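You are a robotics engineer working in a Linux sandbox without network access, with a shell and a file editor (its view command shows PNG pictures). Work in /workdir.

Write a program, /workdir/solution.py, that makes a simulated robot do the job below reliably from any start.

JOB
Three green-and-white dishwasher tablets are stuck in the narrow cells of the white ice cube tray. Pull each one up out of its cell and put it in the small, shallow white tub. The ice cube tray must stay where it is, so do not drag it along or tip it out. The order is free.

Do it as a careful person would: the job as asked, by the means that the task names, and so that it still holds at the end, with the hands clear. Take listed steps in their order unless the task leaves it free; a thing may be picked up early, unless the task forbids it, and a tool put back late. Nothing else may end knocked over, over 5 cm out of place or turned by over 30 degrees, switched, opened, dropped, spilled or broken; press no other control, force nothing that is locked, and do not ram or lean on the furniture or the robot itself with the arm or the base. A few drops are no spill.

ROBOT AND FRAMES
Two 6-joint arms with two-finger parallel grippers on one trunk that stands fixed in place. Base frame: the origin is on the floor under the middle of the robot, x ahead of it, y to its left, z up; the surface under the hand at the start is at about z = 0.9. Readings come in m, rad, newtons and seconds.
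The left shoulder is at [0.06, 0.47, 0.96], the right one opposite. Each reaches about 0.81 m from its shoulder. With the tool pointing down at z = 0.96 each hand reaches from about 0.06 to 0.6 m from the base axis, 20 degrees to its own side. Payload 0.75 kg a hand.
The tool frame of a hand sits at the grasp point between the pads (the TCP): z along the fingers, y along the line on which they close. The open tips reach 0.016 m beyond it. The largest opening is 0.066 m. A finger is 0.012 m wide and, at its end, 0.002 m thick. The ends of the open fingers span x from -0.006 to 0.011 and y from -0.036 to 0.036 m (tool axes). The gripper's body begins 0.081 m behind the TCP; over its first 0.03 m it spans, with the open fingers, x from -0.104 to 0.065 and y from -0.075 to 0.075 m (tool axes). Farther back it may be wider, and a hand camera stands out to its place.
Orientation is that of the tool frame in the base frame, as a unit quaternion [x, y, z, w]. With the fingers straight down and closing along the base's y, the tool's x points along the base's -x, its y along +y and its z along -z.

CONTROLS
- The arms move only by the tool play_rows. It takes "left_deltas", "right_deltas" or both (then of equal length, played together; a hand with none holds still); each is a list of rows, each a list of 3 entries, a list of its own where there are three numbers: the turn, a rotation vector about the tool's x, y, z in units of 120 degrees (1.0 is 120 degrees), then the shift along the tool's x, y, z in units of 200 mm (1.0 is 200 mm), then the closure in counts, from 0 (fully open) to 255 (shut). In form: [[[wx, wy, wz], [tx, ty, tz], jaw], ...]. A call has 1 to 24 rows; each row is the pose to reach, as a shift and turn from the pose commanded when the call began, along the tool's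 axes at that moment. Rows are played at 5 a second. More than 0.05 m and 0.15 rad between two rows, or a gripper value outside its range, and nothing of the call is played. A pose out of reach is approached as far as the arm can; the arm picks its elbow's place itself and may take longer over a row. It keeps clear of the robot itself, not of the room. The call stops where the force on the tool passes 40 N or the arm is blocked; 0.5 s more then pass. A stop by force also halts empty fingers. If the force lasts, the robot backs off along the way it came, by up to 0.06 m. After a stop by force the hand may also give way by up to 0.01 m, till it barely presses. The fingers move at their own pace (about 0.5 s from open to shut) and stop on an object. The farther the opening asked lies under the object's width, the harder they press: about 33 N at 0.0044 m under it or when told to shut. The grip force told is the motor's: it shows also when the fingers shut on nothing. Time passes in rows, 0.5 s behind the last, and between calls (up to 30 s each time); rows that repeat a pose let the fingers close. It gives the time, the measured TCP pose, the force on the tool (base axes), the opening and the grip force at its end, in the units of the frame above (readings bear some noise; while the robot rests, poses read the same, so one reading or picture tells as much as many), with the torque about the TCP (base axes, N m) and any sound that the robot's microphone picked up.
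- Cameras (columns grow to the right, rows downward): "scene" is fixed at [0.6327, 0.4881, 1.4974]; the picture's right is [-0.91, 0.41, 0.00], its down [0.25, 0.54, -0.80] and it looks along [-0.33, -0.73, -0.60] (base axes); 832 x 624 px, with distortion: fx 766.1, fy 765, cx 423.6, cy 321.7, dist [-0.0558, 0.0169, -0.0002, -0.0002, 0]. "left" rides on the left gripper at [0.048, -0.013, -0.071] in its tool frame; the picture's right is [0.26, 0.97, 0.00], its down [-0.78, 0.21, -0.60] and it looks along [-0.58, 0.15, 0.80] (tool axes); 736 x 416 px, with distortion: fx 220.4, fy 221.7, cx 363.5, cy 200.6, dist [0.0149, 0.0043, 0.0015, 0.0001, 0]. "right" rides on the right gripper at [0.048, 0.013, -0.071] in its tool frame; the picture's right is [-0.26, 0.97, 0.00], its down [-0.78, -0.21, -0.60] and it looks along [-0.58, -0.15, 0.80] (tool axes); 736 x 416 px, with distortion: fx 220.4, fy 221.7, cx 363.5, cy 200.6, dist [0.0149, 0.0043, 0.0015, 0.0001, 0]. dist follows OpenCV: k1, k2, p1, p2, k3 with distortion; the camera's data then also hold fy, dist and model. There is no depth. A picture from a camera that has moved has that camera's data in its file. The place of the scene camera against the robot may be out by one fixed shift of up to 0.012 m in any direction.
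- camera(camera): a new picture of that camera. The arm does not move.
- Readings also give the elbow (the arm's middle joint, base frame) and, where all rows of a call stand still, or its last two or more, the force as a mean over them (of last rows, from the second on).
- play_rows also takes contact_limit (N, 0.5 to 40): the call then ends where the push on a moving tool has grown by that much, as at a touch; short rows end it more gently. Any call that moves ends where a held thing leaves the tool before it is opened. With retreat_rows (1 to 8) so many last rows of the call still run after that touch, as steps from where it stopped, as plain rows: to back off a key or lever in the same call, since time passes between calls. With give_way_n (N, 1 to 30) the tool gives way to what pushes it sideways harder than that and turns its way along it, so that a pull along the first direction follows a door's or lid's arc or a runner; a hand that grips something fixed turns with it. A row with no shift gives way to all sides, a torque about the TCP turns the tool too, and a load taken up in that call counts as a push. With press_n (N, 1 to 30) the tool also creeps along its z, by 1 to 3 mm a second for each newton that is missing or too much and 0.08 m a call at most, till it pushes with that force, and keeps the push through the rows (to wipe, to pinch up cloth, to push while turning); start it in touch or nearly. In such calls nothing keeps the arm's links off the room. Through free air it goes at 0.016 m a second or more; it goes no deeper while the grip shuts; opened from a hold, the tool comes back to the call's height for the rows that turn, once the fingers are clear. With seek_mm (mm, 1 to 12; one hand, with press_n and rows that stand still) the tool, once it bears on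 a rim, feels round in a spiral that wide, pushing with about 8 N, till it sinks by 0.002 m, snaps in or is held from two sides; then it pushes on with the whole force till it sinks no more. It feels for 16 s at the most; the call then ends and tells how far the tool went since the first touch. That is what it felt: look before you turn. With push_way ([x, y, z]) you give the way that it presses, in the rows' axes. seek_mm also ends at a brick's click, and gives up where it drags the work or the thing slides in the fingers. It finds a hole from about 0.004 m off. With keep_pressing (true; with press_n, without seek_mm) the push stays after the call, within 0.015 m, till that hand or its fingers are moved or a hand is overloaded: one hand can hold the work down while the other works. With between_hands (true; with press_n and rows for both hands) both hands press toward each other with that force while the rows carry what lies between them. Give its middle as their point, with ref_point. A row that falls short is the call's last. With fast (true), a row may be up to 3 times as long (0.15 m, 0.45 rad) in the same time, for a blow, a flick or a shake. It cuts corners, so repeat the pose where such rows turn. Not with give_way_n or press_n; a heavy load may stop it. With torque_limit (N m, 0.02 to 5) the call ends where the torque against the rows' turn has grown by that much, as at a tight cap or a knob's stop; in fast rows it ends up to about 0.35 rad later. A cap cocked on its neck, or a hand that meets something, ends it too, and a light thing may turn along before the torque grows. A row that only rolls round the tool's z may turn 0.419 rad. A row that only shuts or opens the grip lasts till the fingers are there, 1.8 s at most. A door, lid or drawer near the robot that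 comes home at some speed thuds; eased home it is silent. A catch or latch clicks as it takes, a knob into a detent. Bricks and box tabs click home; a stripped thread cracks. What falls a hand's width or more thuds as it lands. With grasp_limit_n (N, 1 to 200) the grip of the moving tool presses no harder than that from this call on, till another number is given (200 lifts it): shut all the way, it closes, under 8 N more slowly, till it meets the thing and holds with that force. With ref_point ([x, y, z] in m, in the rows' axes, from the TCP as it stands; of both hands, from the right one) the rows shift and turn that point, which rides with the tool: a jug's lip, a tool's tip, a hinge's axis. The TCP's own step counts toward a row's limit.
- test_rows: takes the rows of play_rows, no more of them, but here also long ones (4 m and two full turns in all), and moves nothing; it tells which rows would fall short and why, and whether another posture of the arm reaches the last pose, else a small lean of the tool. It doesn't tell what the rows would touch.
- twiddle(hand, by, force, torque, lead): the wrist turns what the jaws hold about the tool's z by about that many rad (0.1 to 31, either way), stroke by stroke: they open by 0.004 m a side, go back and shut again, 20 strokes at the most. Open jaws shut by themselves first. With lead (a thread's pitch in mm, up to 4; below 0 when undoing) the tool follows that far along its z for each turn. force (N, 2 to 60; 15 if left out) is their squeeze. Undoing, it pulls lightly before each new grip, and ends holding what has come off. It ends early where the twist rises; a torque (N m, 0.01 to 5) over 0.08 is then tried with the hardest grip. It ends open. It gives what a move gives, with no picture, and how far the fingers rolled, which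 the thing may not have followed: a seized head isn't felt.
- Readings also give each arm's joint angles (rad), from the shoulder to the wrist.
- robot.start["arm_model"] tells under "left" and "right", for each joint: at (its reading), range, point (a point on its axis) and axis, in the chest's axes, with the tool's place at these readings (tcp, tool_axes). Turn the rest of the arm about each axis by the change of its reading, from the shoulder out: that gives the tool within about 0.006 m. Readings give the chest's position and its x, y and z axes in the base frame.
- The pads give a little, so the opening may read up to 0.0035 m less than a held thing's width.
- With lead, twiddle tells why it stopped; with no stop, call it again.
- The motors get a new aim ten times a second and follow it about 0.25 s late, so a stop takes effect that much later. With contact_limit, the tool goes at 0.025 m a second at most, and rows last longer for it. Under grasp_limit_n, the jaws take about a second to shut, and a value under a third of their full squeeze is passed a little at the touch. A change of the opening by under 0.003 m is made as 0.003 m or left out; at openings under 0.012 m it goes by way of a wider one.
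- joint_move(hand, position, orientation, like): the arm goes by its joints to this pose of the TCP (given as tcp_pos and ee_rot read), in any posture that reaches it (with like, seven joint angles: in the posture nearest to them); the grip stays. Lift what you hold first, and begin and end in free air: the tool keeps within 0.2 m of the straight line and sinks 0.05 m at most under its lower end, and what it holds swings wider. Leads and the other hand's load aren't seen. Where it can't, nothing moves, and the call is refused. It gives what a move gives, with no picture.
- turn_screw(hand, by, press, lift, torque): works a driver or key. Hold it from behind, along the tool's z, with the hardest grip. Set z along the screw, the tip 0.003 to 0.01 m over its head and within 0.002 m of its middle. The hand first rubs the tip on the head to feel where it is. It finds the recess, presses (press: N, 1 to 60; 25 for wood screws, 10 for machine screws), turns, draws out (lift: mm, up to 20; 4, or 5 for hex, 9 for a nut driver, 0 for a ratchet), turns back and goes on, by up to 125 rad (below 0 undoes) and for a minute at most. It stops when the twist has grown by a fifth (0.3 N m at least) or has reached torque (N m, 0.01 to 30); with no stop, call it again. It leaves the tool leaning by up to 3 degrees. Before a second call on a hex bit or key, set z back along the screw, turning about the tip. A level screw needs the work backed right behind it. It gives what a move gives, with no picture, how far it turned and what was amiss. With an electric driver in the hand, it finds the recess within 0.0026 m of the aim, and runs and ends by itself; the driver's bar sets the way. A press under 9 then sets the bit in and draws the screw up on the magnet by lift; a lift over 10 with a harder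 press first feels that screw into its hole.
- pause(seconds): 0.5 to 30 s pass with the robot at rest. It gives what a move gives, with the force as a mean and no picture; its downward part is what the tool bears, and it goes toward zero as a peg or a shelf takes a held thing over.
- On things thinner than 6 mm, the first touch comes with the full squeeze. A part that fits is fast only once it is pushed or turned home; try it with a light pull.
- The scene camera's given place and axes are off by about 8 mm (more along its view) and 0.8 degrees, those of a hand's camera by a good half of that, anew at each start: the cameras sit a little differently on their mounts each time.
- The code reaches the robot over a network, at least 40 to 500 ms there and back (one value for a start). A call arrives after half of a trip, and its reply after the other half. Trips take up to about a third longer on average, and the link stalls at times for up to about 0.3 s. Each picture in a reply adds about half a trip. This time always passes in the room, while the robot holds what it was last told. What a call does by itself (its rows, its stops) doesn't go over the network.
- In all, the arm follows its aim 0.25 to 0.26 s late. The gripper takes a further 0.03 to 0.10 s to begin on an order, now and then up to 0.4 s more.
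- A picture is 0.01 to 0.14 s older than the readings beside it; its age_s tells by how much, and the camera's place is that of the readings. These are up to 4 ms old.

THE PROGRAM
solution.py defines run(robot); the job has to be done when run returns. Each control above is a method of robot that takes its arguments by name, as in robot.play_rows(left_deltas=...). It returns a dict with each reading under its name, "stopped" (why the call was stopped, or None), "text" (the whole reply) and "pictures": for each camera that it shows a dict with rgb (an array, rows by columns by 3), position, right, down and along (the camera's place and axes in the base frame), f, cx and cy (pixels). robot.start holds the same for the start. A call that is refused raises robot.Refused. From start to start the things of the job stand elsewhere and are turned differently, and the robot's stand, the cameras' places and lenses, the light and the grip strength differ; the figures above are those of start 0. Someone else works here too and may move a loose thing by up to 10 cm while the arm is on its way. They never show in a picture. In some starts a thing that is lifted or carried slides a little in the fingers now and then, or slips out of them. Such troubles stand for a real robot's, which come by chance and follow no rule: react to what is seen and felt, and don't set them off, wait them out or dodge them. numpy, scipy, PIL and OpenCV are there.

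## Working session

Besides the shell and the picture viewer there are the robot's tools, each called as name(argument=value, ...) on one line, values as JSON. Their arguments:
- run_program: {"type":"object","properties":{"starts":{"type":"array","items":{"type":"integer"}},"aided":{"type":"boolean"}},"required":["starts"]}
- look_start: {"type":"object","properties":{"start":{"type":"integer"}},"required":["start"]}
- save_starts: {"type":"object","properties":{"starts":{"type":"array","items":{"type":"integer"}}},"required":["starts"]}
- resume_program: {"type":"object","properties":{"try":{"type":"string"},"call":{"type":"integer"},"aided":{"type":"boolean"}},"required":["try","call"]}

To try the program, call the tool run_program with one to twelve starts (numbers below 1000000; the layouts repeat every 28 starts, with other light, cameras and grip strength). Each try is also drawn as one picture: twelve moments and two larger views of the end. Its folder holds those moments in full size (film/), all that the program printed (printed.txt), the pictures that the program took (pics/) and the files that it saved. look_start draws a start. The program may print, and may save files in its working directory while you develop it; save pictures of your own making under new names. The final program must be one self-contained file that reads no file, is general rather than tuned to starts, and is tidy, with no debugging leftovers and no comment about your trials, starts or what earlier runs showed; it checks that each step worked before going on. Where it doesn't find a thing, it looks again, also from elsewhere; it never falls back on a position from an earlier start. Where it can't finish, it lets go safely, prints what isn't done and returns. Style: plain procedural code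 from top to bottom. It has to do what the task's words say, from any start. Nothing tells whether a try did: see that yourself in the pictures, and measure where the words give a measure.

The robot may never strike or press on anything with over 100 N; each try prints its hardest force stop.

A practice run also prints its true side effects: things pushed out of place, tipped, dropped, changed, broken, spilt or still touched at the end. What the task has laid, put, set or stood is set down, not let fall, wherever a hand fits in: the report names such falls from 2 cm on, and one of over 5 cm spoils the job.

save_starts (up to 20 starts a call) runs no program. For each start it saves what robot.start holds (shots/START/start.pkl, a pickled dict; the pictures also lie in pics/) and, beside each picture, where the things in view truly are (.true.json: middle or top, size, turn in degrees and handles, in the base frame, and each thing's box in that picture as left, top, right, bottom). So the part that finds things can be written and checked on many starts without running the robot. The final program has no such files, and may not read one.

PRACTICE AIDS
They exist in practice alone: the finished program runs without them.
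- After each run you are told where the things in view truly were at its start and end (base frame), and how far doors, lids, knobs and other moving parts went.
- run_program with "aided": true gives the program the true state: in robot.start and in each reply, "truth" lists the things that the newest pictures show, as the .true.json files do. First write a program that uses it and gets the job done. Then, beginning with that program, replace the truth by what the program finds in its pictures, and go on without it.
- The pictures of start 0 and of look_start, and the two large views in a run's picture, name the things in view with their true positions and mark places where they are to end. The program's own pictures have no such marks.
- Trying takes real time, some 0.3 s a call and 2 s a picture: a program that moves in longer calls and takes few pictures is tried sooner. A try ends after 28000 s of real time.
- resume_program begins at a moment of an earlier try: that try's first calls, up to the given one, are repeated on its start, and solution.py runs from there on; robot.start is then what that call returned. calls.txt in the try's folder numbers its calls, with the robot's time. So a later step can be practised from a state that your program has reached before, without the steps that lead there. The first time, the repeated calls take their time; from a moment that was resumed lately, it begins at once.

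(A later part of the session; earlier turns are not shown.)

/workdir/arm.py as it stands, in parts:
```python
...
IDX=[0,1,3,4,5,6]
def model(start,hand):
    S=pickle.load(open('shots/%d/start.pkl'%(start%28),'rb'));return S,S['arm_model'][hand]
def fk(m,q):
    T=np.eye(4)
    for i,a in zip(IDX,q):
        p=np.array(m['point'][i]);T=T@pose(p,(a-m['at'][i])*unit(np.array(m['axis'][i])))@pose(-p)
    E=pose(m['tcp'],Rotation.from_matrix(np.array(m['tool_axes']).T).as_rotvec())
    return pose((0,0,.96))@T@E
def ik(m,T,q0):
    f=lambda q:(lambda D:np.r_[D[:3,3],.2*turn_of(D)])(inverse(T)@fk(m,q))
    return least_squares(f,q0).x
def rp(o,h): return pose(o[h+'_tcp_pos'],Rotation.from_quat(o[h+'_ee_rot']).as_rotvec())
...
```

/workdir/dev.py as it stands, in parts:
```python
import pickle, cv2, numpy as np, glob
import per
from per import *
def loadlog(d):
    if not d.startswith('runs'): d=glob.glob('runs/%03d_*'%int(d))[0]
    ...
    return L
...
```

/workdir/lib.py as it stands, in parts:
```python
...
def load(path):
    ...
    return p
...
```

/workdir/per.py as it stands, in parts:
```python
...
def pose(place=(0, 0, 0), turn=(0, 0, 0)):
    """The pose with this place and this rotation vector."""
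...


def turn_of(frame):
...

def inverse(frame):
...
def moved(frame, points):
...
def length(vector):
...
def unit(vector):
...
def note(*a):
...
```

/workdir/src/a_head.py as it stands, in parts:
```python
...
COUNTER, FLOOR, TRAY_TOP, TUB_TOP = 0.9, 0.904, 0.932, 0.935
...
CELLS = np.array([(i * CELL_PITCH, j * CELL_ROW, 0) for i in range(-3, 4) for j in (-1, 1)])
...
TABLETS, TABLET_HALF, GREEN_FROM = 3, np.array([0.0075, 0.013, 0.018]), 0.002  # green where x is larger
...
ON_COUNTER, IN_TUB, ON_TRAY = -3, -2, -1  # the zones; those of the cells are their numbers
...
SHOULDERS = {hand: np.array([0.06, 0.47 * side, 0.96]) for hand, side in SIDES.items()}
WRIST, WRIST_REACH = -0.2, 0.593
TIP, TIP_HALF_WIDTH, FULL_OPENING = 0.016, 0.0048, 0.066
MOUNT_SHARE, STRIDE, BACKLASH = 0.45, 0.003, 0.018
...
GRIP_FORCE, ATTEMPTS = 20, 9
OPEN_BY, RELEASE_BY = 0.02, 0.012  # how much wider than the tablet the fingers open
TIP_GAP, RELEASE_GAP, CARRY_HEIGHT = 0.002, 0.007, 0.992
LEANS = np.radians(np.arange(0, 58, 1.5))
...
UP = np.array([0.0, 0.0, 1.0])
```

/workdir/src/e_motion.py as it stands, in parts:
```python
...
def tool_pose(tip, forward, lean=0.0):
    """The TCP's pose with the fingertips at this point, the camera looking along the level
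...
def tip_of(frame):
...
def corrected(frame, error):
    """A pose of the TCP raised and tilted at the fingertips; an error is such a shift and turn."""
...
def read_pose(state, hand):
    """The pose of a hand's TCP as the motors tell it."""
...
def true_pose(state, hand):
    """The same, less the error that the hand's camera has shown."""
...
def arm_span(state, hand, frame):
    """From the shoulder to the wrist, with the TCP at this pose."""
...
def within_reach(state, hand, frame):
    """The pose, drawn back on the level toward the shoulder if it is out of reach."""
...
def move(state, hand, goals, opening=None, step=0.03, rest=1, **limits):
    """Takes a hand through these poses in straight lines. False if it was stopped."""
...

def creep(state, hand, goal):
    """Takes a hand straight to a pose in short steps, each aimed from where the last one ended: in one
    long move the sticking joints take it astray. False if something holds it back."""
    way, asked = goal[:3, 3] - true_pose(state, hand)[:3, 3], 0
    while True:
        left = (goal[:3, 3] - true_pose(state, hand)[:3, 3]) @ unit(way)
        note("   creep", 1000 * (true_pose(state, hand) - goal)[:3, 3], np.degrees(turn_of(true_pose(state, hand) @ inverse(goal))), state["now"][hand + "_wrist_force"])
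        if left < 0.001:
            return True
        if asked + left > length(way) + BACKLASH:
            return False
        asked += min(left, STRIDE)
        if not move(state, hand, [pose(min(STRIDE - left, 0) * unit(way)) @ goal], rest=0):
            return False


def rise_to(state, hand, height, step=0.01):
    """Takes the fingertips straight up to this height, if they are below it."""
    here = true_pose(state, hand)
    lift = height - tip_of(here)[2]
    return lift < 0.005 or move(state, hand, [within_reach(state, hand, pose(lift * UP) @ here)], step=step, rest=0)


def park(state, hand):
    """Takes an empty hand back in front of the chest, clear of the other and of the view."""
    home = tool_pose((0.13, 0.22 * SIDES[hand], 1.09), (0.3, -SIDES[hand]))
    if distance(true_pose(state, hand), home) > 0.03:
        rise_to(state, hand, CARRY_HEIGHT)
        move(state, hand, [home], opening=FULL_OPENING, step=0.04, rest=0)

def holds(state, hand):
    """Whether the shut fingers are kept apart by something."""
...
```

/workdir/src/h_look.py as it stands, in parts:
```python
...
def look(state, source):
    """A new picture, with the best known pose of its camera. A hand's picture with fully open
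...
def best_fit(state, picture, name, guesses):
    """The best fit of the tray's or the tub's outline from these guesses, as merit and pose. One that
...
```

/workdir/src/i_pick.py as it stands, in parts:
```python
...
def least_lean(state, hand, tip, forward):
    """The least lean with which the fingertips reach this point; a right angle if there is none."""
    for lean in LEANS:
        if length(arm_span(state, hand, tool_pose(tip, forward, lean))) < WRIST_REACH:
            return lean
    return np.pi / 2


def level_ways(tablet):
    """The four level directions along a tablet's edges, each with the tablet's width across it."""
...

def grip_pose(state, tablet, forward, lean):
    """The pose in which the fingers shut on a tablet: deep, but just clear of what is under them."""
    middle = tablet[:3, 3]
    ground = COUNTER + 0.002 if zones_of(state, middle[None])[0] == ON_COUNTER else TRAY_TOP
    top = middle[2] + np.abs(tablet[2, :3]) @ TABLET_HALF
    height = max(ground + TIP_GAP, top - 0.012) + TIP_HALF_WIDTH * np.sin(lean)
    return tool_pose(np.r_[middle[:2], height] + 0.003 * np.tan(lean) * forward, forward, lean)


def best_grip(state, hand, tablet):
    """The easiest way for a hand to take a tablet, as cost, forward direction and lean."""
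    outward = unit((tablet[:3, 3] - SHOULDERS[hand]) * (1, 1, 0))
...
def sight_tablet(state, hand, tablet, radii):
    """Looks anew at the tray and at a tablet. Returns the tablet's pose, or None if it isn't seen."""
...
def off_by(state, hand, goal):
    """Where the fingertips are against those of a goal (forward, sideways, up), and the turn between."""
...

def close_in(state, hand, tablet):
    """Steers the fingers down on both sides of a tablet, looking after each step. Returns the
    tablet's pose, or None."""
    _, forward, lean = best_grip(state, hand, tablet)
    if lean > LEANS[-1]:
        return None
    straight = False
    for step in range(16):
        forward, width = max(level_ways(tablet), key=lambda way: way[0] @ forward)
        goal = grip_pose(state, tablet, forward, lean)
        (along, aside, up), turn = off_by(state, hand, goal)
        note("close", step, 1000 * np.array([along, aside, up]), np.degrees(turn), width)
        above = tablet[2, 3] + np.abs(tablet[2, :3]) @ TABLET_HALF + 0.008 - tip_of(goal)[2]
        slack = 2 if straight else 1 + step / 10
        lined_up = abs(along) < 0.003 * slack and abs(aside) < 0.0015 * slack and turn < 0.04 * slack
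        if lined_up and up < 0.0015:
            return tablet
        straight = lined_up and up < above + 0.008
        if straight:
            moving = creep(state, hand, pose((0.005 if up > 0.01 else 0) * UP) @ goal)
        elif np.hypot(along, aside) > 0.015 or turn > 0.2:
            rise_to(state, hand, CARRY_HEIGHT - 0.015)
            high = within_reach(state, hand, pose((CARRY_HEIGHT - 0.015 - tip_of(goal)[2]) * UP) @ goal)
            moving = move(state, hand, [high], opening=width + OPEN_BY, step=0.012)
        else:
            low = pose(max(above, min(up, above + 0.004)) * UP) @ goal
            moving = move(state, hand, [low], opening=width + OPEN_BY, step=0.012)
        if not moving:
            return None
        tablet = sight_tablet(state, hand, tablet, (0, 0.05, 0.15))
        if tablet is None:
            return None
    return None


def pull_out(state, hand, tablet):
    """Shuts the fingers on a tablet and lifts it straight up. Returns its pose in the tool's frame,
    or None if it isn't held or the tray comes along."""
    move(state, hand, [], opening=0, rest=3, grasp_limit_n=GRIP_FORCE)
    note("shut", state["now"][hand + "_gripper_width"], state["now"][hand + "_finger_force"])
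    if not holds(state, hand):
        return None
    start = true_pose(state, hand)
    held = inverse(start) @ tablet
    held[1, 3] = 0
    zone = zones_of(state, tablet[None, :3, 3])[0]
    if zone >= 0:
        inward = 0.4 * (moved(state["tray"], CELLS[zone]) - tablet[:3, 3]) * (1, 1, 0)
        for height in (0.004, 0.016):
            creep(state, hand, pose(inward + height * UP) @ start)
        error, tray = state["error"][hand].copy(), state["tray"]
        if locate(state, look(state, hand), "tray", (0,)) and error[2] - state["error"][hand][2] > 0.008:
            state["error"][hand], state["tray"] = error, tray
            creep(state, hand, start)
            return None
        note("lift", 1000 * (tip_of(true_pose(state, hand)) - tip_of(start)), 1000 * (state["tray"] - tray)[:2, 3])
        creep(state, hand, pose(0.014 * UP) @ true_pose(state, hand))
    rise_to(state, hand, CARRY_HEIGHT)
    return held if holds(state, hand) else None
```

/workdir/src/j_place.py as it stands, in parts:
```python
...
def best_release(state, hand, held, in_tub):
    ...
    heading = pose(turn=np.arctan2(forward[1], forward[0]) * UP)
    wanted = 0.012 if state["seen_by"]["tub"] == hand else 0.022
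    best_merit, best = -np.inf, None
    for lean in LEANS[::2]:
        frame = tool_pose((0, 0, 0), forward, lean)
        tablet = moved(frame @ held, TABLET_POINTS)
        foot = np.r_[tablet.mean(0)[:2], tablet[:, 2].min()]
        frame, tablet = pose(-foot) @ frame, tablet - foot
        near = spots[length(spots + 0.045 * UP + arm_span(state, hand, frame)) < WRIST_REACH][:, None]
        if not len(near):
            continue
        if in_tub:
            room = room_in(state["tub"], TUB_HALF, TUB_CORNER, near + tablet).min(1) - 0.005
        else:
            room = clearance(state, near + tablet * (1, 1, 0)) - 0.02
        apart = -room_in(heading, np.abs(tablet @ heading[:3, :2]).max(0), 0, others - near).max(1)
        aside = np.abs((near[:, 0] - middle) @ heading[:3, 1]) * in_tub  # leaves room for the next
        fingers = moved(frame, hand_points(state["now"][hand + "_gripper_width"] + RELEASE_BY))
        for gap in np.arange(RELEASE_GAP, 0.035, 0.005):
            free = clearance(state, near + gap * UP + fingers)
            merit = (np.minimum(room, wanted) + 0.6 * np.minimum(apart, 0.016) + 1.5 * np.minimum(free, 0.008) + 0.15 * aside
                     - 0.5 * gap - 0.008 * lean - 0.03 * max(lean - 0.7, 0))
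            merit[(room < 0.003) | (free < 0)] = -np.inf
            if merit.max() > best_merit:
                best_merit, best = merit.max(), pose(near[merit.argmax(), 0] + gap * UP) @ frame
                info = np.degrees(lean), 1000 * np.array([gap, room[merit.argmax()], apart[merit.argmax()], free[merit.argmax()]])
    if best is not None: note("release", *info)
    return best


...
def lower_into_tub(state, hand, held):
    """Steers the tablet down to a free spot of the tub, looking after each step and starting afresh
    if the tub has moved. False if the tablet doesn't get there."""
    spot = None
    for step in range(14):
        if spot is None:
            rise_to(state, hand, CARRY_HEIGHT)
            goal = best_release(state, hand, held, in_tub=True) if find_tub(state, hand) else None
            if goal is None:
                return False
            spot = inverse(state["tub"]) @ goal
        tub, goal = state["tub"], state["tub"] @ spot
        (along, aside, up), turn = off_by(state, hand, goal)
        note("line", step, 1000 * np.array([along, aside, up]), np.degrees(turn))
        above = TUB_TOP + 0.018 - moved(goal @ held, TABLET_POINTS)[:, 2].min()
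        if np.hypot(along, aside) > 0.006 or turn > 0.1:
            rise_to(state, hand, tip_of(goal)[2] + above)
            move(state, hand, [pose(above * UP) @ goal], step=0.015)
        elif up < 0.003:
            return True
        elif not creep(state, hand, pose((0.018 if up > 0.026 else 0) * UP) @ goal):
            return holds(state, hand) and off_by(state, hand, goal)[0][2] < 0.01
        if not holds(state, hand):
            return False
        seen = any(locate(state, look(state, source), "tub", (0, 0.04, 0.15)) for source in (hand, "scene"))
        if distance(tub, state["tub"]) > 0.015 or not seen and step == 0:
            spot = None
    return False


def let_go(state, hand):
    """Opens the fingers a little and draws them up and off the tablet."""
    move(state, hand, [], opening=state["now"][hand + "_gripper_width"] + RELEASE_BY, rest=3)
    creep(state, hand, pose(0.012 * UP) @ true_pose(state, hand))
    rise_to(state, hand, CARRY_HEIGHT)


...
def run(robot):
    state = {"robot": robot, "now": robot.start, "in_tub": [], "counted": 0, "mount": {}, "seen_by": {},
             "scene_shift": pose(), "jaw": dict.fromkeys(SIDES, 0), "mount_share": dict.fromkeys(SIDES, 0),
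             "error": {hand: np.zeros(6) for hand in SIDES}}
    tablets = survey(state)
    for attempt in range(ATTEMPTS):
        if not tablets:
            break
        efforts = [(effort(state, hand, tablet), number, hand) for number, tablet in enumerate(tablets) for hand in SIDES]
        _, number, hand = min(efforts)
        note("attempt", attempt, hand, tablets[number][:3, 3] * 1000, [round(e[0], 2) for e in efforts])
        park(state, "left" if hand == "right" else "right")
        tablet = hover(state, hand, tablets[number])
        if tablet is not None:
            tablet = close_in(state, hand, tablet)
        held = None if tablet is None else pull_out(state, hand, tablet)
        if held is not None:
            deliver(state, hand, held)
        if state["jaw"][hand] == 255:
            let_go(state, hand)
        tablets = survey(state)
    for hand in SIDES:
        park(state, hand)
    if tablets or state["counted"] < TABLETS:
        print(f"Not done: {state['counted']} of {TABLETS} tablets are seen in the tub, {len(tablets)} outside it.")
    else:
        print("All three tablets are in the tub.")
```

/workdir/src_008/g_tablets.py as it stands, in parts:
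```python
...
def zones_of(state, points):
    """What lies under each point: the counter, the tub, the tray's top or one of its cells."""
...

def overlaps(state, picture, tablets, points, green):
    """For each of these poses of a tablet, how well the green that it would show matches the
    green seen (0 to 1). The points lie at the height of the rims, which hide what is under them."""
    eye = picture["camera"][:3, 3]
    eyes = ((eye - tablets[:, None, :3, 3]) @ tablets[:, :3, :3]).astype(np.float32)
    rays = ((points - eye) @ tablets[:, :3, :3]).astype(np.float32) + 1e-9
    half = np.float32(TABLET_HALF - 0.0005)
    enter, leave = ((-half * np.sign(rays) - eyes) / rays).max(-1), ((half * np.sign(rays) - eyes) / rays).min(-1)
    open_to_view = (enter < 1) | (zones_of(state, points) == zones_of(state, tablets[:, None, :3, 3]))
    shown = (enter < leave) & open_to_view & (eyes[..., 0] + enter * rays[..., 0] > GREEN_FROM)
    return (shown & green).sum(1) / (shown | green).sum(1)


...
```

```bash
cd /workdir && cat > t23.py <<'EOF'
from arm import *
import sys
import matplotlib
EOF
python3 t23.py 2>&1 | tail -1; cat > t23.py <<'EOF'
from arm import *
import sys
def jac(m,q):
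    T=fk(m,q);return np.array([np.r_[(fk(m,q+d)-T)[:3,3],turn_of(fk(m,q+d)@inverse(T))]/1e-6 for d in 1e-6*np.eye(6)]).T
def trace(d,h):
    C=pickle.load(open('runs/%s/calls.pkl'%d,'rb'))
    S,m=model(int(d.split('start')[1]),h);last=S;cmd=rp(S,h);R=[]
    for n,li,k,o in C:
        if h+'_deltas' not in k: continue
        r=k[h+'_deltas'][-1];D=pose(np.array(r[1])*.2,np.array(r[0])*np.radians(120));cmd=cmd@D
        q=np.array(o[h+'_joint angles'])[IDX];ql=np.array(last[h+'_joint angles'])[IDX]
        tau=-jac(m,q).T@np.r_[o[h+'_wrist_force'],o[h+'_ft_torque']]
        R.append((n,q,ik(m,cmd,q)-ik(m,rp(o,h),q),tau,q-ql,1000*(fk(m,q)-rp(o,h))[:3,3]));last=o
    return R
if __name__=='__main__':
    R=trace(sys.argv[1],sys.argv[2])
    for n,q,dq,tau,went,e in R[int(sys.argv[3]):int(sys.argv[4])]:
        print(n,'q',np.round(100*q[[1,2]]),'dq',(1000*dq[[0,1,2,4]]).round(),'tau',tau[[0,1,2,4]].round(1),'went',(1000*went[[0,1,2,4]]).round())
EOF
python3 t23.py 009_start9 right 0 62 | tr -s ' '
```

```text
ModuleNotFoundError: No module named 'matplotlib'
1 q [-30. 173.] dq [ -7. -19. 16. -8.] tau [ 0.2 -0.1 3.6 2. ] went [ 437. -387. 478. -91.]
4 q [70. 64.] dq [-2. -3. 10. -3.] tau [ 0. -3.2 -6.4 -5.5] went [ -475. 998. -1089. 68.]
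6 q [70. 83.] dq [ 4. -16. 14. -5.] tau [0.1 2.8 4.1 2.5] went [ 14. 3. 189. -187.]
8 q [70. 87.] dq [ 4. -30. 12. -3.] tau [0.8 2.1 5.8 4.6] went [ 2. 0. 35. -36.]
10 q [70. 87.] dq [ 3. -31. 8. -1.] tau [-0.1 0. 0.9 1.1] went [ 1. 0. 7. -2.]
11 q [70. 86.] dq [ 1. -23. -2. 1.] tau [-0. -3.4 -3.7 -1.7] went [ 2. 0. -13. 10.]
12 q [70. 84.] dq [-1. -7. -9. 5.] tau [ 0.3 -3.6 -5.2 -3.2] went [ 0. -1. -22. 13.]
13 q [70. 80.] dq [ -1. 9. -15. 11.] tau [ 0.1 -3. -6.6 -5.1] went [ 0. 1. -35. 31.]
15 q [71. 79.] dq [ -0. 9. -12. 8.] tau [-0.3 -3.2 -6.4 -4.9] went [ 0. 4. -16. 14.]
16 q [71. 78.] dq [ -0. 6. -12. 6.] tau [ 0.2 -3.5 -6.4 -4.7] went [ 0. 0. -9. 9.]
17 q [71. 75.] dq [-0. -0. 7. -7.] tau [-0.3 -3.4 -6.7 -5.2] went [ 0. 7. -29. 21.]
18 q [71. 74.] dq [ 0. -5. 8. -6.] tau [ 0.1 -2.8 -5.8 -4.6] went [ 0. 0. -4. 5.]
19 q [72. 74.] dq [ -1. -10. 17. -14.] tau [ 0.4 -1.2 -2.7 -2.4] went [ 0. 2. -8. 10.]
20 q [72. 64.] dq [-1. 5. -6. 4.] tau [ 0.1 -3.4 -6.4 -5.4] went [ 0. 5. -96. 79.]
21 q [74. 66.] dq [ -2. 1. 13. -19.] tau [-0.2 0.9 -1. -1.8] went [ -42. 24. 20. -503.]
23 q [80. 68.] dq [ 3. 12. -19. -6.] tau [ 0.5 -3.1 -6.4 -5.6] went [ 39. 56. 14. -237.]
25 q [81. 67.] dq [ 0. 11. -19. 1.] tau [-0. -3. -6.4 -5.6] went [ 0. 7. -3. -2.]
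26 q [82. 66.] dq [-3. -1. 5. -7.] tau [ 0.1 -3.7 -6.9 -5.6] went [ 0. 11. -11. 2.]
27 q [82. 68.] dq [ -1. -12. 17. -11.] tau [-0. 2.9 3.3 2. ] went [ -4. 0. 18. -11.]
28 q [82. 69.] dq [ 2. -21. 29. -21.] tau [0.2 2.9 4.1 2.8] went [ 0. 1. 14. -8.]
29 q [82. 72.] dq [ 2. -30. 25. -18.] tau [0.2 2.9 5. 3.6] went [ 5. 0. 30. -30.]
31 q [81. 80.] dq [ -1. -52. 37. -30.] tau [0.3 0.7 5.7 5. ] went [ -1. -14. 76. -79.]
33 q [80. 82.] dq [ -1. -41. 10. -7.] tau [-0. 0.8 5.7 4.9] went [ 0. -7. 21. -17.]
34 q [80. 82.] dq [ -0. -43. 4. -6.] tau [-0. -5.6 -3.5 -0.9] went [ 0. -1. 0. 5.]
35 q [80. 80.] dq [ 1. -43. 16. -17.] tau [ 0.4 -4.4 -3.5 -1.4] went [ 0. 0. -17. 12.]
36 q [80. 80.] dq [ 0. -43. 8. -10.] tau [-0.2 -3.7 -1.2 0.6] went [ 0. 0. -2. 6.]
37 q [80. 80.] dq [ -0. -43. 1. -8.] tau [ 0.7 -4.8 -2.4 -0.1] went [0. 0. 0. 5.]
38 q [79. 80.] dq [ -0. -38. -6. -7.] tau [ 0.3 -4.6 -2.5 -0.3] went [ 0. -6. -2. 2.]
39 q [79. 78.] dq [ 0. -33. 0. -8.] tau [ 0.3 -4.4 -3.7 -1.6] went [ 0. 0. -21. 10.]
40 q [79. 65.] dq [ -0. -17. -18. 5.] tau [ 0.5 -4.3 -4.1 -2.2] went [ 0. -3. -124. 115.]
41 q [70. 63.] dq [ -3. -31. -4. 0.] tau [-0.3 -1.8 0.7 2.1] went [-42. -86. -27. 337.]
43 q [-36. 175.] dq [ -7. -17. 19. -1.] tau [0.1 0.3 3.6 2.4] went [ 506. -1059. 1122. 321.]
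45 q [ 44. 109.] dq [-4. 2. -8. 8.] tau [-0.6 -1.9 -5.6 -3.8] went [-572. 801. -656. -99.]
47 q [ 46. 121.] dq [ 5. 4. 10. -6.] tau [0.2 2.6 2.2 0.3] went [ 5. 18. 113. -133.]
49 q [ 46. 122.] dq [ 1. 3. 13. -10.] tau [0.1 2.4 2.3 0.4] went [ 12. 1. 10. -10.]
51 q [ 47. 123.] dq [-2. 4. 10. -7.] tau [0.2 2.3 2.1 0.4] went [ 0. 4. 9. -11.]
52 q [ 47. 123.] dq [-5. 6. 6. -3.] tau [-0.2 2.5 2.1 0.3] went [ 0. 0. 9. -12.]
53 q [ 47. 124.] dq [-5. 9. 3. -1.] tau [-0.2 2.7 2.1 0.2] went [-7. 1. 5. -5.]
54 q [ 47. 125.] dq [-4. 14. -3. 4.] tau [-0.2 2.6 2.2 0.3] went [ 0. 0. 7. -9.]
55 q [ 48. 125.] dq [-3. 4. -2. -1.] tau [ 0.1 -1.7 -5.7 -3.6] went [-2. 16. 0. 2.]
57 q [ 48. 124.] dq [-3. 4. -2. -0.] tau [-0.8 0.7 -1.1 -1.5] went [ 0. 0. -2. 0.]
58 q [ 48. 124.] dq [ -0. 10. -13. 7.] tau [-0.6 -2.1 -5.5 -3.3] went [-1. 0. -7. 7.]
59 q [ 50. 121.] dq [ 1. 4. -2. -1.] tau [ 0.5 -2. -5.6 -3.5] went [ 0. 14. -29. 21.]
60 q [ 50. 120.] dq [ 0. -2. 3. -7.] tau [-0.2 -2. -5. -3. ] went [ 1. 0. -5. 7.]
61 q [ 50. 120.] dq [-1. -8. 4. -4.] tau [-0.2 1. 2.6 1.5] went [ 0. 0. -2. -2.]
62 q [ 50. 120.] dq [ -2. -16. 6. -5.] tau [ 0.1 -1.4 -1.4 -0.2] went [0. 0. 0. 2.]
63 q [ 50. 120.] dq [ -3. -24. 8. -6.] tau [-0.2 -1.3 -0.8 0.1] went [0. 0. 0. 1.]
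64 q [ 50. 120.] dq [ -4. -31. 12. -10.] tau [0.1 0.4 3.7 2.8] went [0. 0. 0. 0.]
65 q [ 50. 120.] dq [ -2. -36. 11. -9.] tau [-0.1 -0.4 4.1 3.7] went [-1. -3. 3. -3.]
66 q [ 49. 121.] dq [ -1. -30. 4. -2.] tau [ 0.1 -0.4 3.7 3.3] went [ 0. -9. 4. 0.]
67 q [ 48. 121.] dq [ 2. -26. -9. 8.] tau [ 0.4 -1.4 1.7 2.4] went [ 0. -2. -2. 3.]
68 q [ 48. 120.] dq [ 4. -22. -14. 10.] tau [ 0.4 -4.2 -2.9 -0.1] went [ 0. -2. -10. 14.]
70 q [ 48. 118.] dq [ 5. -23. -11. 10.] tau [ 0.2 -3.2 -2.7 -0.5] went [ 0. 0. -11. 9.]
71 q [ 48. 117.] dq [ 2. -26. 2. -4.] tau [ 0.5 -3. -2.7 -0.5] went [ 1. 0. -17. 23.]
72 q [ 48. 116.] dq [ 0. -28. -0. -4.] tau [-0.3 -2. -0.2 0.6] went [ 0. 0. -4. 7.]
73 q [ 48. 116.] dq [ -2. -31. 4. -6.] tau [-0.7 -3.6 -2.9 -0.4] went [ 0. -1. -9. 5.]
74 q [ 48. 115.] dq [ -2. -36. 12. -12.] tau [-0.3 -3. -0.8 1.1] went [-1. 0. -1. 2.]
75 q [ 48. 108.] dq [ -2. -33. -8. 1.] tau [ 0.1 -3.6 -2. 0.3] went [ -2. -4. -72. 82.]
76 q [73. 63.] dq [ 2. -1. 7. -16.] tau [-0.2 -3.2 -6.4 -5.9] went [ 59. 250. -452. -320.]
78 q [82. 64.] dq [ -4. 12. -18. -9.] tau [-1.3 -2.2 -5.7 -5.3] went [ -33. 92. 11. -275.]
80 q [83. 64.] dq [-3. 7. -0. -7.] tau [-0.5 2. 0.5 -0.6] went [ -4. 6. -6. -13.]
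81 q [83. 66.] dq [ -1. 1. -13. 3.] tau [-0.7 -3. -4.8 -3.6] went [ 0. 0. 28. -5.]
```

```bash
cd /workdir && cat > ed.py <<'EOF'
def sub(f,a,b):
    s=open('src/'+f).read(); assert s.count(a)==1,(f,a,s.count(a)); open('src/'+f,'w').write(s.replace(a,b))
def fn(f,name,new):
    """replace the top-level function `name`"""
    import re
    s=open('src/'+f).read(); a=s.index('def %s('%name)
    m=re.search(r'\n\n\n(?=\S)',s[a:]); b=a+m.start()+1 if m else len(s)
    open('src/'+f,'w').write(s[:a]+new.strip('\n')+'\n'+s[b:])
EOF
python3 - <<'EOF'
from ed import *
fn('e_motion.py','creep','''
def creep(state, hand, goal):
    """Takes the fingertips straight to a point nearby, in short steps, each aimed from where the last
    one ended. The joint that lifts the upper arm sticks too much for this, so it is left as it is and
    the hand tilts a little. False if something holds the hand back."""
    way, asked = goal - tip_of(true_pose(state, hand)), 0
    while True:
        frame, rest = read_pose(state, hand), goal - tip_of(true_pose(state, hand))
        left = rest @ unit(way)
        note("   creep", -1000 * rest, state["now"][hand + "_wrist_force"], state["now"][hand + "_joint angles"][1:4:2])
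        if left < 0.0008:
            return True
        if asked + left > length(way) + BACKLASH:
            return False
        asked += min(left, STRIDE)
        wrist = moved(frame, (0, 0, WRIST))
        pitch = unit(np.cross(UP, wrist - SHOULDERS[hand]))
        joints = (wrist, pitch), (np.array(state["now"][hand + "_elbow"]), pitch), (SHOULDERS[hand], UP)
        effects = np.column_stack([np.cross(axis, tip_of(frame) - point) for point, axis in joints])
        turns = np.linalg.solve(effects, min(left, STRIDE) * unit(way) + 0.7 * (rest - left * unit(way)))
        for (point, axis), turn in zip(joints, turns):
            frame = pose(point, turn * axis) @ pose(-point) @ frame
        if not move(state, hand, [corrected(frame, state["error"][hand])], rest=0):
            return False


def creep_up(state, hand, rise):
    return creep(state, hand, tip_of(true_pose(state, hand)) + rise * UP)
''')
sub('a_head.py','OPEN_BY, RELEASE_BY = 0.02, 0.012','OPEN_BY, RELEASE_BY = 0.014, 0.012')
sub('a_head.py','WRIST, WRIST_REACH = -0.2, 0.593','WRIST, WRIST_REACH, EASY_REACH = -0.2, 0.595, 0.582')
sub('i_pick.py','tool_pose(tip, forward, lean))) < WRIST_REACH','tool_pose(tip, forward, lean))) < EASY_REACH')
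fn('i_pick.py','grip_pose','''
def grip_pose(state, tablet, forward, lean):
    """The pose in which the fingers shut on a tablet: deep, but just clear of what is under them, and
    in a cell a little toward its middle, so that they don't push the tablet against a wall."""
    middle, zone = tablet[:3, 3], zone_of(state, tablet)
    ground = COUNTER + 0.002 if zone == ON_COUNTER else TRAY_TOP
    height = max(ground + TIP_GAP, top_of(tablet) - 0.012) + TIP_HALF_WIDTH * np.sin(lean)
    if zone >= 0:
        middle = 0.75 * middle + 0.25 * moved(state["tray"], CELLS[zone])
    return tool_pose(np.r_[middle[:2], height] + 0.003 * np.tan(lean) * forward, forward, lean)
''')
sub('g_tablets.py','''def overlaps(''','''def zone_of(state, tablet):
    return zones_of(state, tablet[None, :3, 3])[0]


def top_of(tablet):
    return tablet[2, 3] + np.abs(tablet[2, :3]) @ TABLET_HALF


def overlaps(''')
import re
for f in('h_look.py','i_pick.py','j_place.py'):
    s=open('src/'+f).read(); s=re.sub(r'zones_of\(state, (\w+)\[None, :3, 3\]\)\[0\]',r'zone_of(state, \1)',s); open('src/'+f,'w').write(s)
fn('i_pick.py','close_in','''
def close_in(state, hand, tablet):
    """Steers the fingers down on both sides of a tablet, looking after each step. Returns the
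    tablet's pose and its width between them, or None."""
    _, forward, lean = best_grip(state, hand, tablet)
    if lean > LEANS[-1]:
        return None
    for step in range(14):
        forward, width = max(level_ways(tablet), key=lambda way: way[0] @ forward)
        goal = grip_pose(state, tablet, forward, lean)
        (along, aside, up), turn = off_by(state, hand, goal)
        note("close", step, 1000 * np.array([along, aside, up]), np.degrees(turn), width)
        above, astray = max(top_of(tablet), TRAY_TOP) + 0.008 - tip_of(goal)[2], np.hypot(along / 2, aside)
        if step == 0 or np.hypot(along, aside) > 0.012 or turn > 0.12:
            height = tip_of(goal)[2] + above + (0.02 if astray < 0.03 and turn < 0.3 else 0.04)
            rise_to(state, hand, height)
            high = within_reach(state, hand, pose((height - tip_of(goal)[2]) * UP) @ goal)
            moving = move(state, hand, [high], opening=width + OPEN_BY, step=0.012)
        elif astray > 0.003 or up > above + 0.006:
            moving = creep_up(state, hand, max(above - up, 0)) and creep(state, hand, tip_of(goal) + above * UP)
        elif abs(up) > 0.0015:
            moving = creep(state, hand, tip_of(goal))
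        else:
            return tablet, width
        tablet = sight_tablet(state, hand, tablet, (0, 0.05, 0.15)) if moving else None
        if tablet is None:
            return None
    return None
''')
fn('i_pick.py','pull_out','''
def pull_out(state, hand, tablet, width):
    """Shuts the fingers on a tablet and lifts it straight up. Returns its pose in the tool's frame,
    or None if it isn't held or the tray is caught too."""
    move(state, hand, [], opening=0, rest=3, grasp_limit_n=GRIP_FORCE)
    note("shut", state["now"][hand + "_gripper_width"], state["now"][hand + "_finger_force"])
    start, zone = true_pose(state, hand), zone_of(state, tablet)
    if not holds(state, hand) or zone >= 0 and state["now"][hand + "_gripper_width"] > width + 0.002:
        return None
    held = inverse(start) @ tablet
    held[1, 3] = 0
    if zone >= 0:
        inward = 0.25 * (moved(state["tray"], CELLS[zone]) - tablet[:3, 3]) * (1, 1, 0)
        creep(state, hand, tip_of(start) + inward + 0.016 * UP)
        carried = true_pose(state, hand) @ inverse(start) @ state["tray"]
        merit, tray = best_fit(state, look(state, hand), "tray", [state["tray"], carried])
        note("lift", 1000 * (tip_of(true_pose(state, hand)) - tip_of(start)), merit, merit and 1000 * (tray - state["tray"])[:3, 3])
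        if merit > 0.5 and tray[2, 3] > TRAY_TOP + 0.007:
            creep(state, hand, tip_of(start))
            return None
    creep_up(state, hand, 0.016)
    rise_to(state, hand, CARRY_HEIGHT)
    return held if holds(state, hand) else None
''')
sub('j_place.py','''        if tablet is not None:
            tablet = close_in(state, hand, tablet)
        held = None if tablet is None else pull_out(state, hand, tablet)
''','''        grip = None if tablet is None else close_in(state, hand, tablet)
        held = None if grip is None else pull_out(state, hand, *grip)
''')
sub('j_place.py','''        if np.hypot(along, aside) > 0.006 or turn > 0.1:
            rise_to(state, hand, tip_of(goal)[2] + above)
            move(state, hand, [pose(above * UP) @ goal], step=0.015)
        elif up < 0.003:
            return True
        elif not creep(state, hand, pose((0.018 if up > 0.026 else 0) * UP) @ goal):
            return holds(state, hand) and off_by(state, hand, goal)[0][2] < 0.01
''','''        if np.hypot(along, aside) > 0.01 or turn > 0.12 or up > above + 0.015:
            rise_to(state, hand, tip_of(goal)[2] + above)
            move(state, hand, [within_reach(state, hand, pose(above * UP) @ goal)], step=0.015)
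        elif up < 0.003:
            return True
        else:
            stage = above - 0.012 if np.hypot(along, aside) > 0.004 and up > above - 0.006 else 0.016 * (up > 0.024)
            if not creep(state, hand, tip_of(goal) + stage * UP):
                return holds(state, hand) and off_by(state, hand, goal)[0][2] < 0.01
''')
sub('j_place.py','creep(state, hand, pose(0.012 * UP) @ true_pose(state, hand))','creep_up(state, hand, 0.012)')
sub('j_place.py','            creep(state, hand, goal)\n','            creep(state, hand, tip_of(goal))\n')
sub('j_place.py','''        near = spots[length(spots + 0.045 * UP + arm_span(state, hand, frame)) < WRIST_REACH][:, None]
''','''        spans = length(spots + 0.045 * UP + arm_span(state, hand, frame))
        near, stretch = spots[spans < WRIST_REACH][:, None], np.maximum(spans[spans < WRIST_REACH] - EASY_REACH, 0)
''')
sub('j_place.py','- 0.5 * gap - 0.008 * lean','- 0.5 * gap - 0.4 * stretch - 0.008 * lean')
EOF
./build.sh
```

```text
(no output)
```

run_program(starts=[2,5,9], aided=true)

```text
start 2: the program ran to its end; ended at 204 s after 216 calls; force stops 0; side effects: none; picture: runs/010_start2/film.png
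truly, at the start (base frame, m): dishwasher tablet middle [0.325, -0.108, 0.922], turned 8.0 degrees; tablet tub middle [0.563, -0.029, 0.917], turned -86.0 degrees; dishwasher tablet middle [0.374, -0.057, 0.922], turned -14.0 degrees; dishwasher tablet middle [0.422, -0.007, 0.922], turned 8.0 degrees; ice cube tray middle [0.364, -0.041, 0.916], turned 46.0 degrees; egg cup middle [0.37, 0.25, 0.931], turned -90.0 degrees; hob power key middle [0.304, -0.42, 0.906], slid to -0.0 (shut 0.0, open 0.002); hob minus key middle [0.304, -0.46, 0.906], slid to -0.0 (shut 0.0, open 0.002); kettle switch middle [0.64, 0.166, 0.938], turned to -0.0 degrees (shut 0.0, open 14.0); kettle lid middle [0.628, 0.284, 1.078], turned -104.0 degrees; hob plus key middle [0.304, -0.5, 0.906], slid to -0.0 (shut 0.0, open 0.002); kettle middle [0.631, 0.294, 1.039], turned -104.0 degrees; top narrow drawer middle [0.487, -0.034, 0.739], slid to 0.0 (shut 0.0, open 0.4)
truly, at the end (base frame, m): dishwasher tablet middle [0.537, -0.014, 0.917], turned -143.0 degrees; tablet tub middle [0.563, -0.029, 0.917], turned -86.0 degrees; dishwasher tablet middle [0.584, -0.046, 0.922], turned -64.0 degrees; dishwasher tablet middle [0.558, -0.059, 0.922], turned 41.0 degrees; ice cube tray middle [0.364, -0.04, 0.916], turned 46.0 degrees; egg cup middle [0.37, 0.25, 0.931], turned -90.0 degrees; hob power key middle [0.304, -0.42, 0.906], slid to -0.0 (shut 0.0, open 0.002); hob minus key middle [0.304, -0.46, 0.906], slid to -0.0 (shut 0.0, open 0.002); cream dishwasher programme dial middle [0.257, 0.305, 0.739], turned to 90.0 degrees (shut 0.0, open 135.0)
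truly, parts that move: hob power key slides from 0 (shut) to 2 (open) mm: -0 at the start, -0 to -0 on the way, -0 at the end; hob minus key slides from 0 (shut) to 2 (open) mm: -0 at the start, -0 to -0 on the way, -0 at the end; kettle switch turns from 0 (shut) to 14 (open) degrees: -0 at the start, -0 to -0 on the way, -0 at the end; hob plus key slides from 0 (shut) to 2 (open) mm: -0 at the start, -0 to -0 on the way, -0 at the end; top narrow drawer slides from 0 (shut) to 400 (open) mm: 0 at the start, 0 to 0 on the way, 0 at the end; hob one zone key slides from 0 (shut) to 2 (open) mm: -0 at the start, -0 to -0 on the way, -0 at the end; cream dishwasher programme dial turns from 0 (shut) to 135 (open) degrees: 90 at the start, 90 to 90 on the way, 90 at the end; second narrow drawer slides from 0 (shut) to 400 (open) mm: 0 at the start, 0 to 0 on the way, 0 at the end
All three tablets are in the tub.
pics 37 attempts 3 stops 0 cpu 22

start 5: the program ran to its end; ended at 235 s after 240 calls; force stops 0; side effects: none; picture: runs/010_start5/film.png
truly, at the start (base frame, m): dishwasher tablet middle [0.37, -0.112, 0.922], turned 58.0 degrees; tablet tub middle [0.567, 0.024, 0.917], turned -32.0 degrees; dishwasher tablet middle [0.349, -0.046, 0.922], turned 58.0 degrees; dishwasher tablet middle [0.328, 0.022, 0.922], turned 59.0 degrees; ice cube tray middle [0.33, -0.046, 0.916], turned 108.0 degrees; egg cup middle [0.37, 0.25, 0.931], turned -90.0 degrees; hob power key middle [0.304, -0.42, 0.906], slid to -0.0 (shut 0.0, open 0.002); hob minus key middle [0.304, -0.46, 0.906], slid to -0.0 (shut 0.0, open 0.002); kettle lid middle [0.628, 0.284, 1.078], turned -104.0 degrees; kettle switch middle [0.64, 0.166, 0.938],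 turned to -0.0 degrees (shut 0.0, open 14.0); kettle middle [0.631, 0.294, 1.039], turned -104.0 degrees; hob plus key middle [0.304, -0.5, 0.906], slid to -0.0 (shut 0.0, open 0.002); cream dishwasher programme dial middle [0.257, 0.305, 0.739], turned to 90.0 degrees (shut 0.0, open 135.0)
truly, at the end (base frame, m): dishwasher tablet middle [0.558, 0.003, 0.917], turned -133.0 degrees; tablet tub middle [0.567, 0.024, 0.917], turned -32.0 degrees; dishwasher tablet middle [0.584, -0.013, 0.917], turned -134.0 degrees; dishwasher tablet middle [0.55, 0.047, 0.922], turned 155.0 degrees; ice cube tray middle [0.328, -0.044, 0.916], turned 108.0 degrees; egg cup middle [0.37, 0.25, 0.931], turned -90.0 degrees; hob power key middle [0.304, -0.42, 0.906], slid to -0.0 (shut 0.0, open 0.002); hob minus key middle [0.304, -0.46, 0.906], slid to -0.0 (shut 0.0, open 0.002); hob plus key middle [0.304, -0.5, 0.906], slid to -0.0 (shut 0.0, open 0.002); cream dishwasher programme dial middle [0.257, 0.305, 0.739], turned to 90.0 degrees (shut 0.0, open 135.0); hob one zone key middle [0.304, -0.56, 0.906], slid to -0.0 (shut 0.0, open 0.002)
truly, parts that move: hob power key slides from 0 (shut) to 2 (open) mm: -0 at the start, -0 to -0 on the way, -0 at the end; hob minus key slides from 0 (shut) to 2 (open) mm: -0 at the start, -0 to -0 on the way, -0 at the end; kettle switch turns from 0 (shut) to 14 (open) degrees: -0 at the start, -0 to -0 on the way, -0 at the end; hob plus key slides from 0 (shut) to 2 (open) mm: -0 at the start, -0 to -0 on the way, -0 at the end; cream dishwasher programme dial turns from 0 (shut) to 135 (open) degrees: 90 at the start, 90 to 90 on the way, 90 at the end; hob one zone key slides from 0 (shut) to 2 (open) mm: -0 at the start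, -0 to -0 on the way, -0 at the end; cream dishwasher start button slides from 0 (shut) to 2 (open) mm: -0 at the start, -0 to -0 on the way, -0 at the end; top narrow drawer slides from 0 (shut) to 400 (open) mm: 0 at the start, 0 to 0 on the way, 0 at the end
All three tablets are in the tub.
pics 46 attempts 4 stops 0 cpu 28

start 9: the program ran to its end; ended at 224 s after 220 calls; force stops 0; side effects: none; picture: runs/010_start9/film.png
truly, at the start (base frame, m): dishwasher tablet middle [0.415, -0.136, 0.922], turned 65.0 degrees; tablet tub middle [0.543, 0.035, 0.917], turned 1.0 degrees; dishwasher tablet middle [0.414, -0.066, 0.922], turned 65.0 degrees; dishwasher tablet middle [0.413, 0.005, 0.922], turned 62.0 degrees; ice cube tray middle [0.396, -0.061, 0.916], turned 91.0 degrees; egg cup middle [0.37, 0.25, 0.931], turned -90.0 degrees; hob power key middle [0.304, -0.42, 0.906], slid to -0.0 (shut 0.0, open 0.002); hob minus key middle [0.304, -0.46, 0.906], slid to -0.0 (shut 0.0, open 0.002); hob plus key middle [0.304, -0.5, 0.906], slid to -0.0 (shut 0.0, open 0.002); kettle lid middle [0.628, 0.284, 1.078], turned -104.0 degrees; kettle middle [0.631, 0.294, 1.039], turned -104.0 degrees; kettle switch middle [0.64, 0.166, 0.938], turned to -0.0 degrees (shut 0.0, open 14.0); saucepan lid middle [0.685, -0.335, 1.021], turned -115.0 degrees; cream dishwasher programme dial middle [0.257, 0.305, 0.739], turned to 90.0 degrees (shut 0.0, open 135.0); hob one zone key middle [0.304, -0.56, 0.906], slid to -0.0 (shut 0.0, open 0.002); saucepan middle [0.65, -0.41, 0.955], turned -115.0 degrees
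truly, at the end (base frame, m): dishwasher tablet middle [0.556, 0.009, 0.917], turned -132.0 degrees; tablet tub middle [0.543, 0.035, 0.917], turned 1.0 degrees; dishwasher tablet middle [0.508, 0.036, 0.917], turned -135.0 degrees; dishwasher tablet middle [0.537, 0.029, 0.922], turned 157.0 degrees; ice cube tray middle [0.396, -0.058, 0.916], turned 91.0 degrees; egg cup middle [0.37, 0.25, 0.931], turned -90.0 degrees; hob power key middle [0.304, -0.42, 0.906], slid to -0.0 (shut 0.0, open 0.002); hob minus key middle [0.304, -0.46, 0.906], slid to -0.0 (shut 0.0, open 0.002); hob plus key middle [0.304, -0.5, 0.906], slid to -0.0 (shut 0.0, open 0.002); cream dishwasher programme dial middle [0.257, 0.305, 0.739], turned to 90.0 degrees (shut 0.0, open 135.0); hob one zone key middle [0.304, -0.56, 0.906], slid to -0.0 (shut 0.0, open 0.002)
truly, parts that move: hob power key slides from 0 (shut) to 2 (open) mm: -0 at the start, -0 to -0 on the way, -0 at the end; hob minus key slides from 0 (shut) to 2 (open) mm: -0 at the start, -0 to -0 on the way, -0 at the end; hob plus key slides from 0 (shut) to 2 (open) mm: -0 at the start, -0 to -0 on the way, -0 at the end; kettle switch turns from 0 (shut) to 14 (open) degrees: -0 at the start, -0 to -0 on the way, -0 at the end; cream dishwasher programme dial turns from 0 (shut) to 135 (open) degrees: 90 at the start, 90 to 90 on the way, 90 at the end; hob one zone key slides from 0 (shut) to 2 (open) mm: -0 at the start, -0 to -0 on the way, -0 at the end; top narrow drawer slides from 0 (shut) to 400 (open) mm: 0 at the start, 0 to 0 on the way, 0 at the end; second narrow drawer slides from 0 (shut) to 400 (open) mm: 0 at the start, 0 to 0 on the way, 0 at the end
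All three tablets are in the tub.
pics 40 attempts 3 stops 0 cpu 21
```

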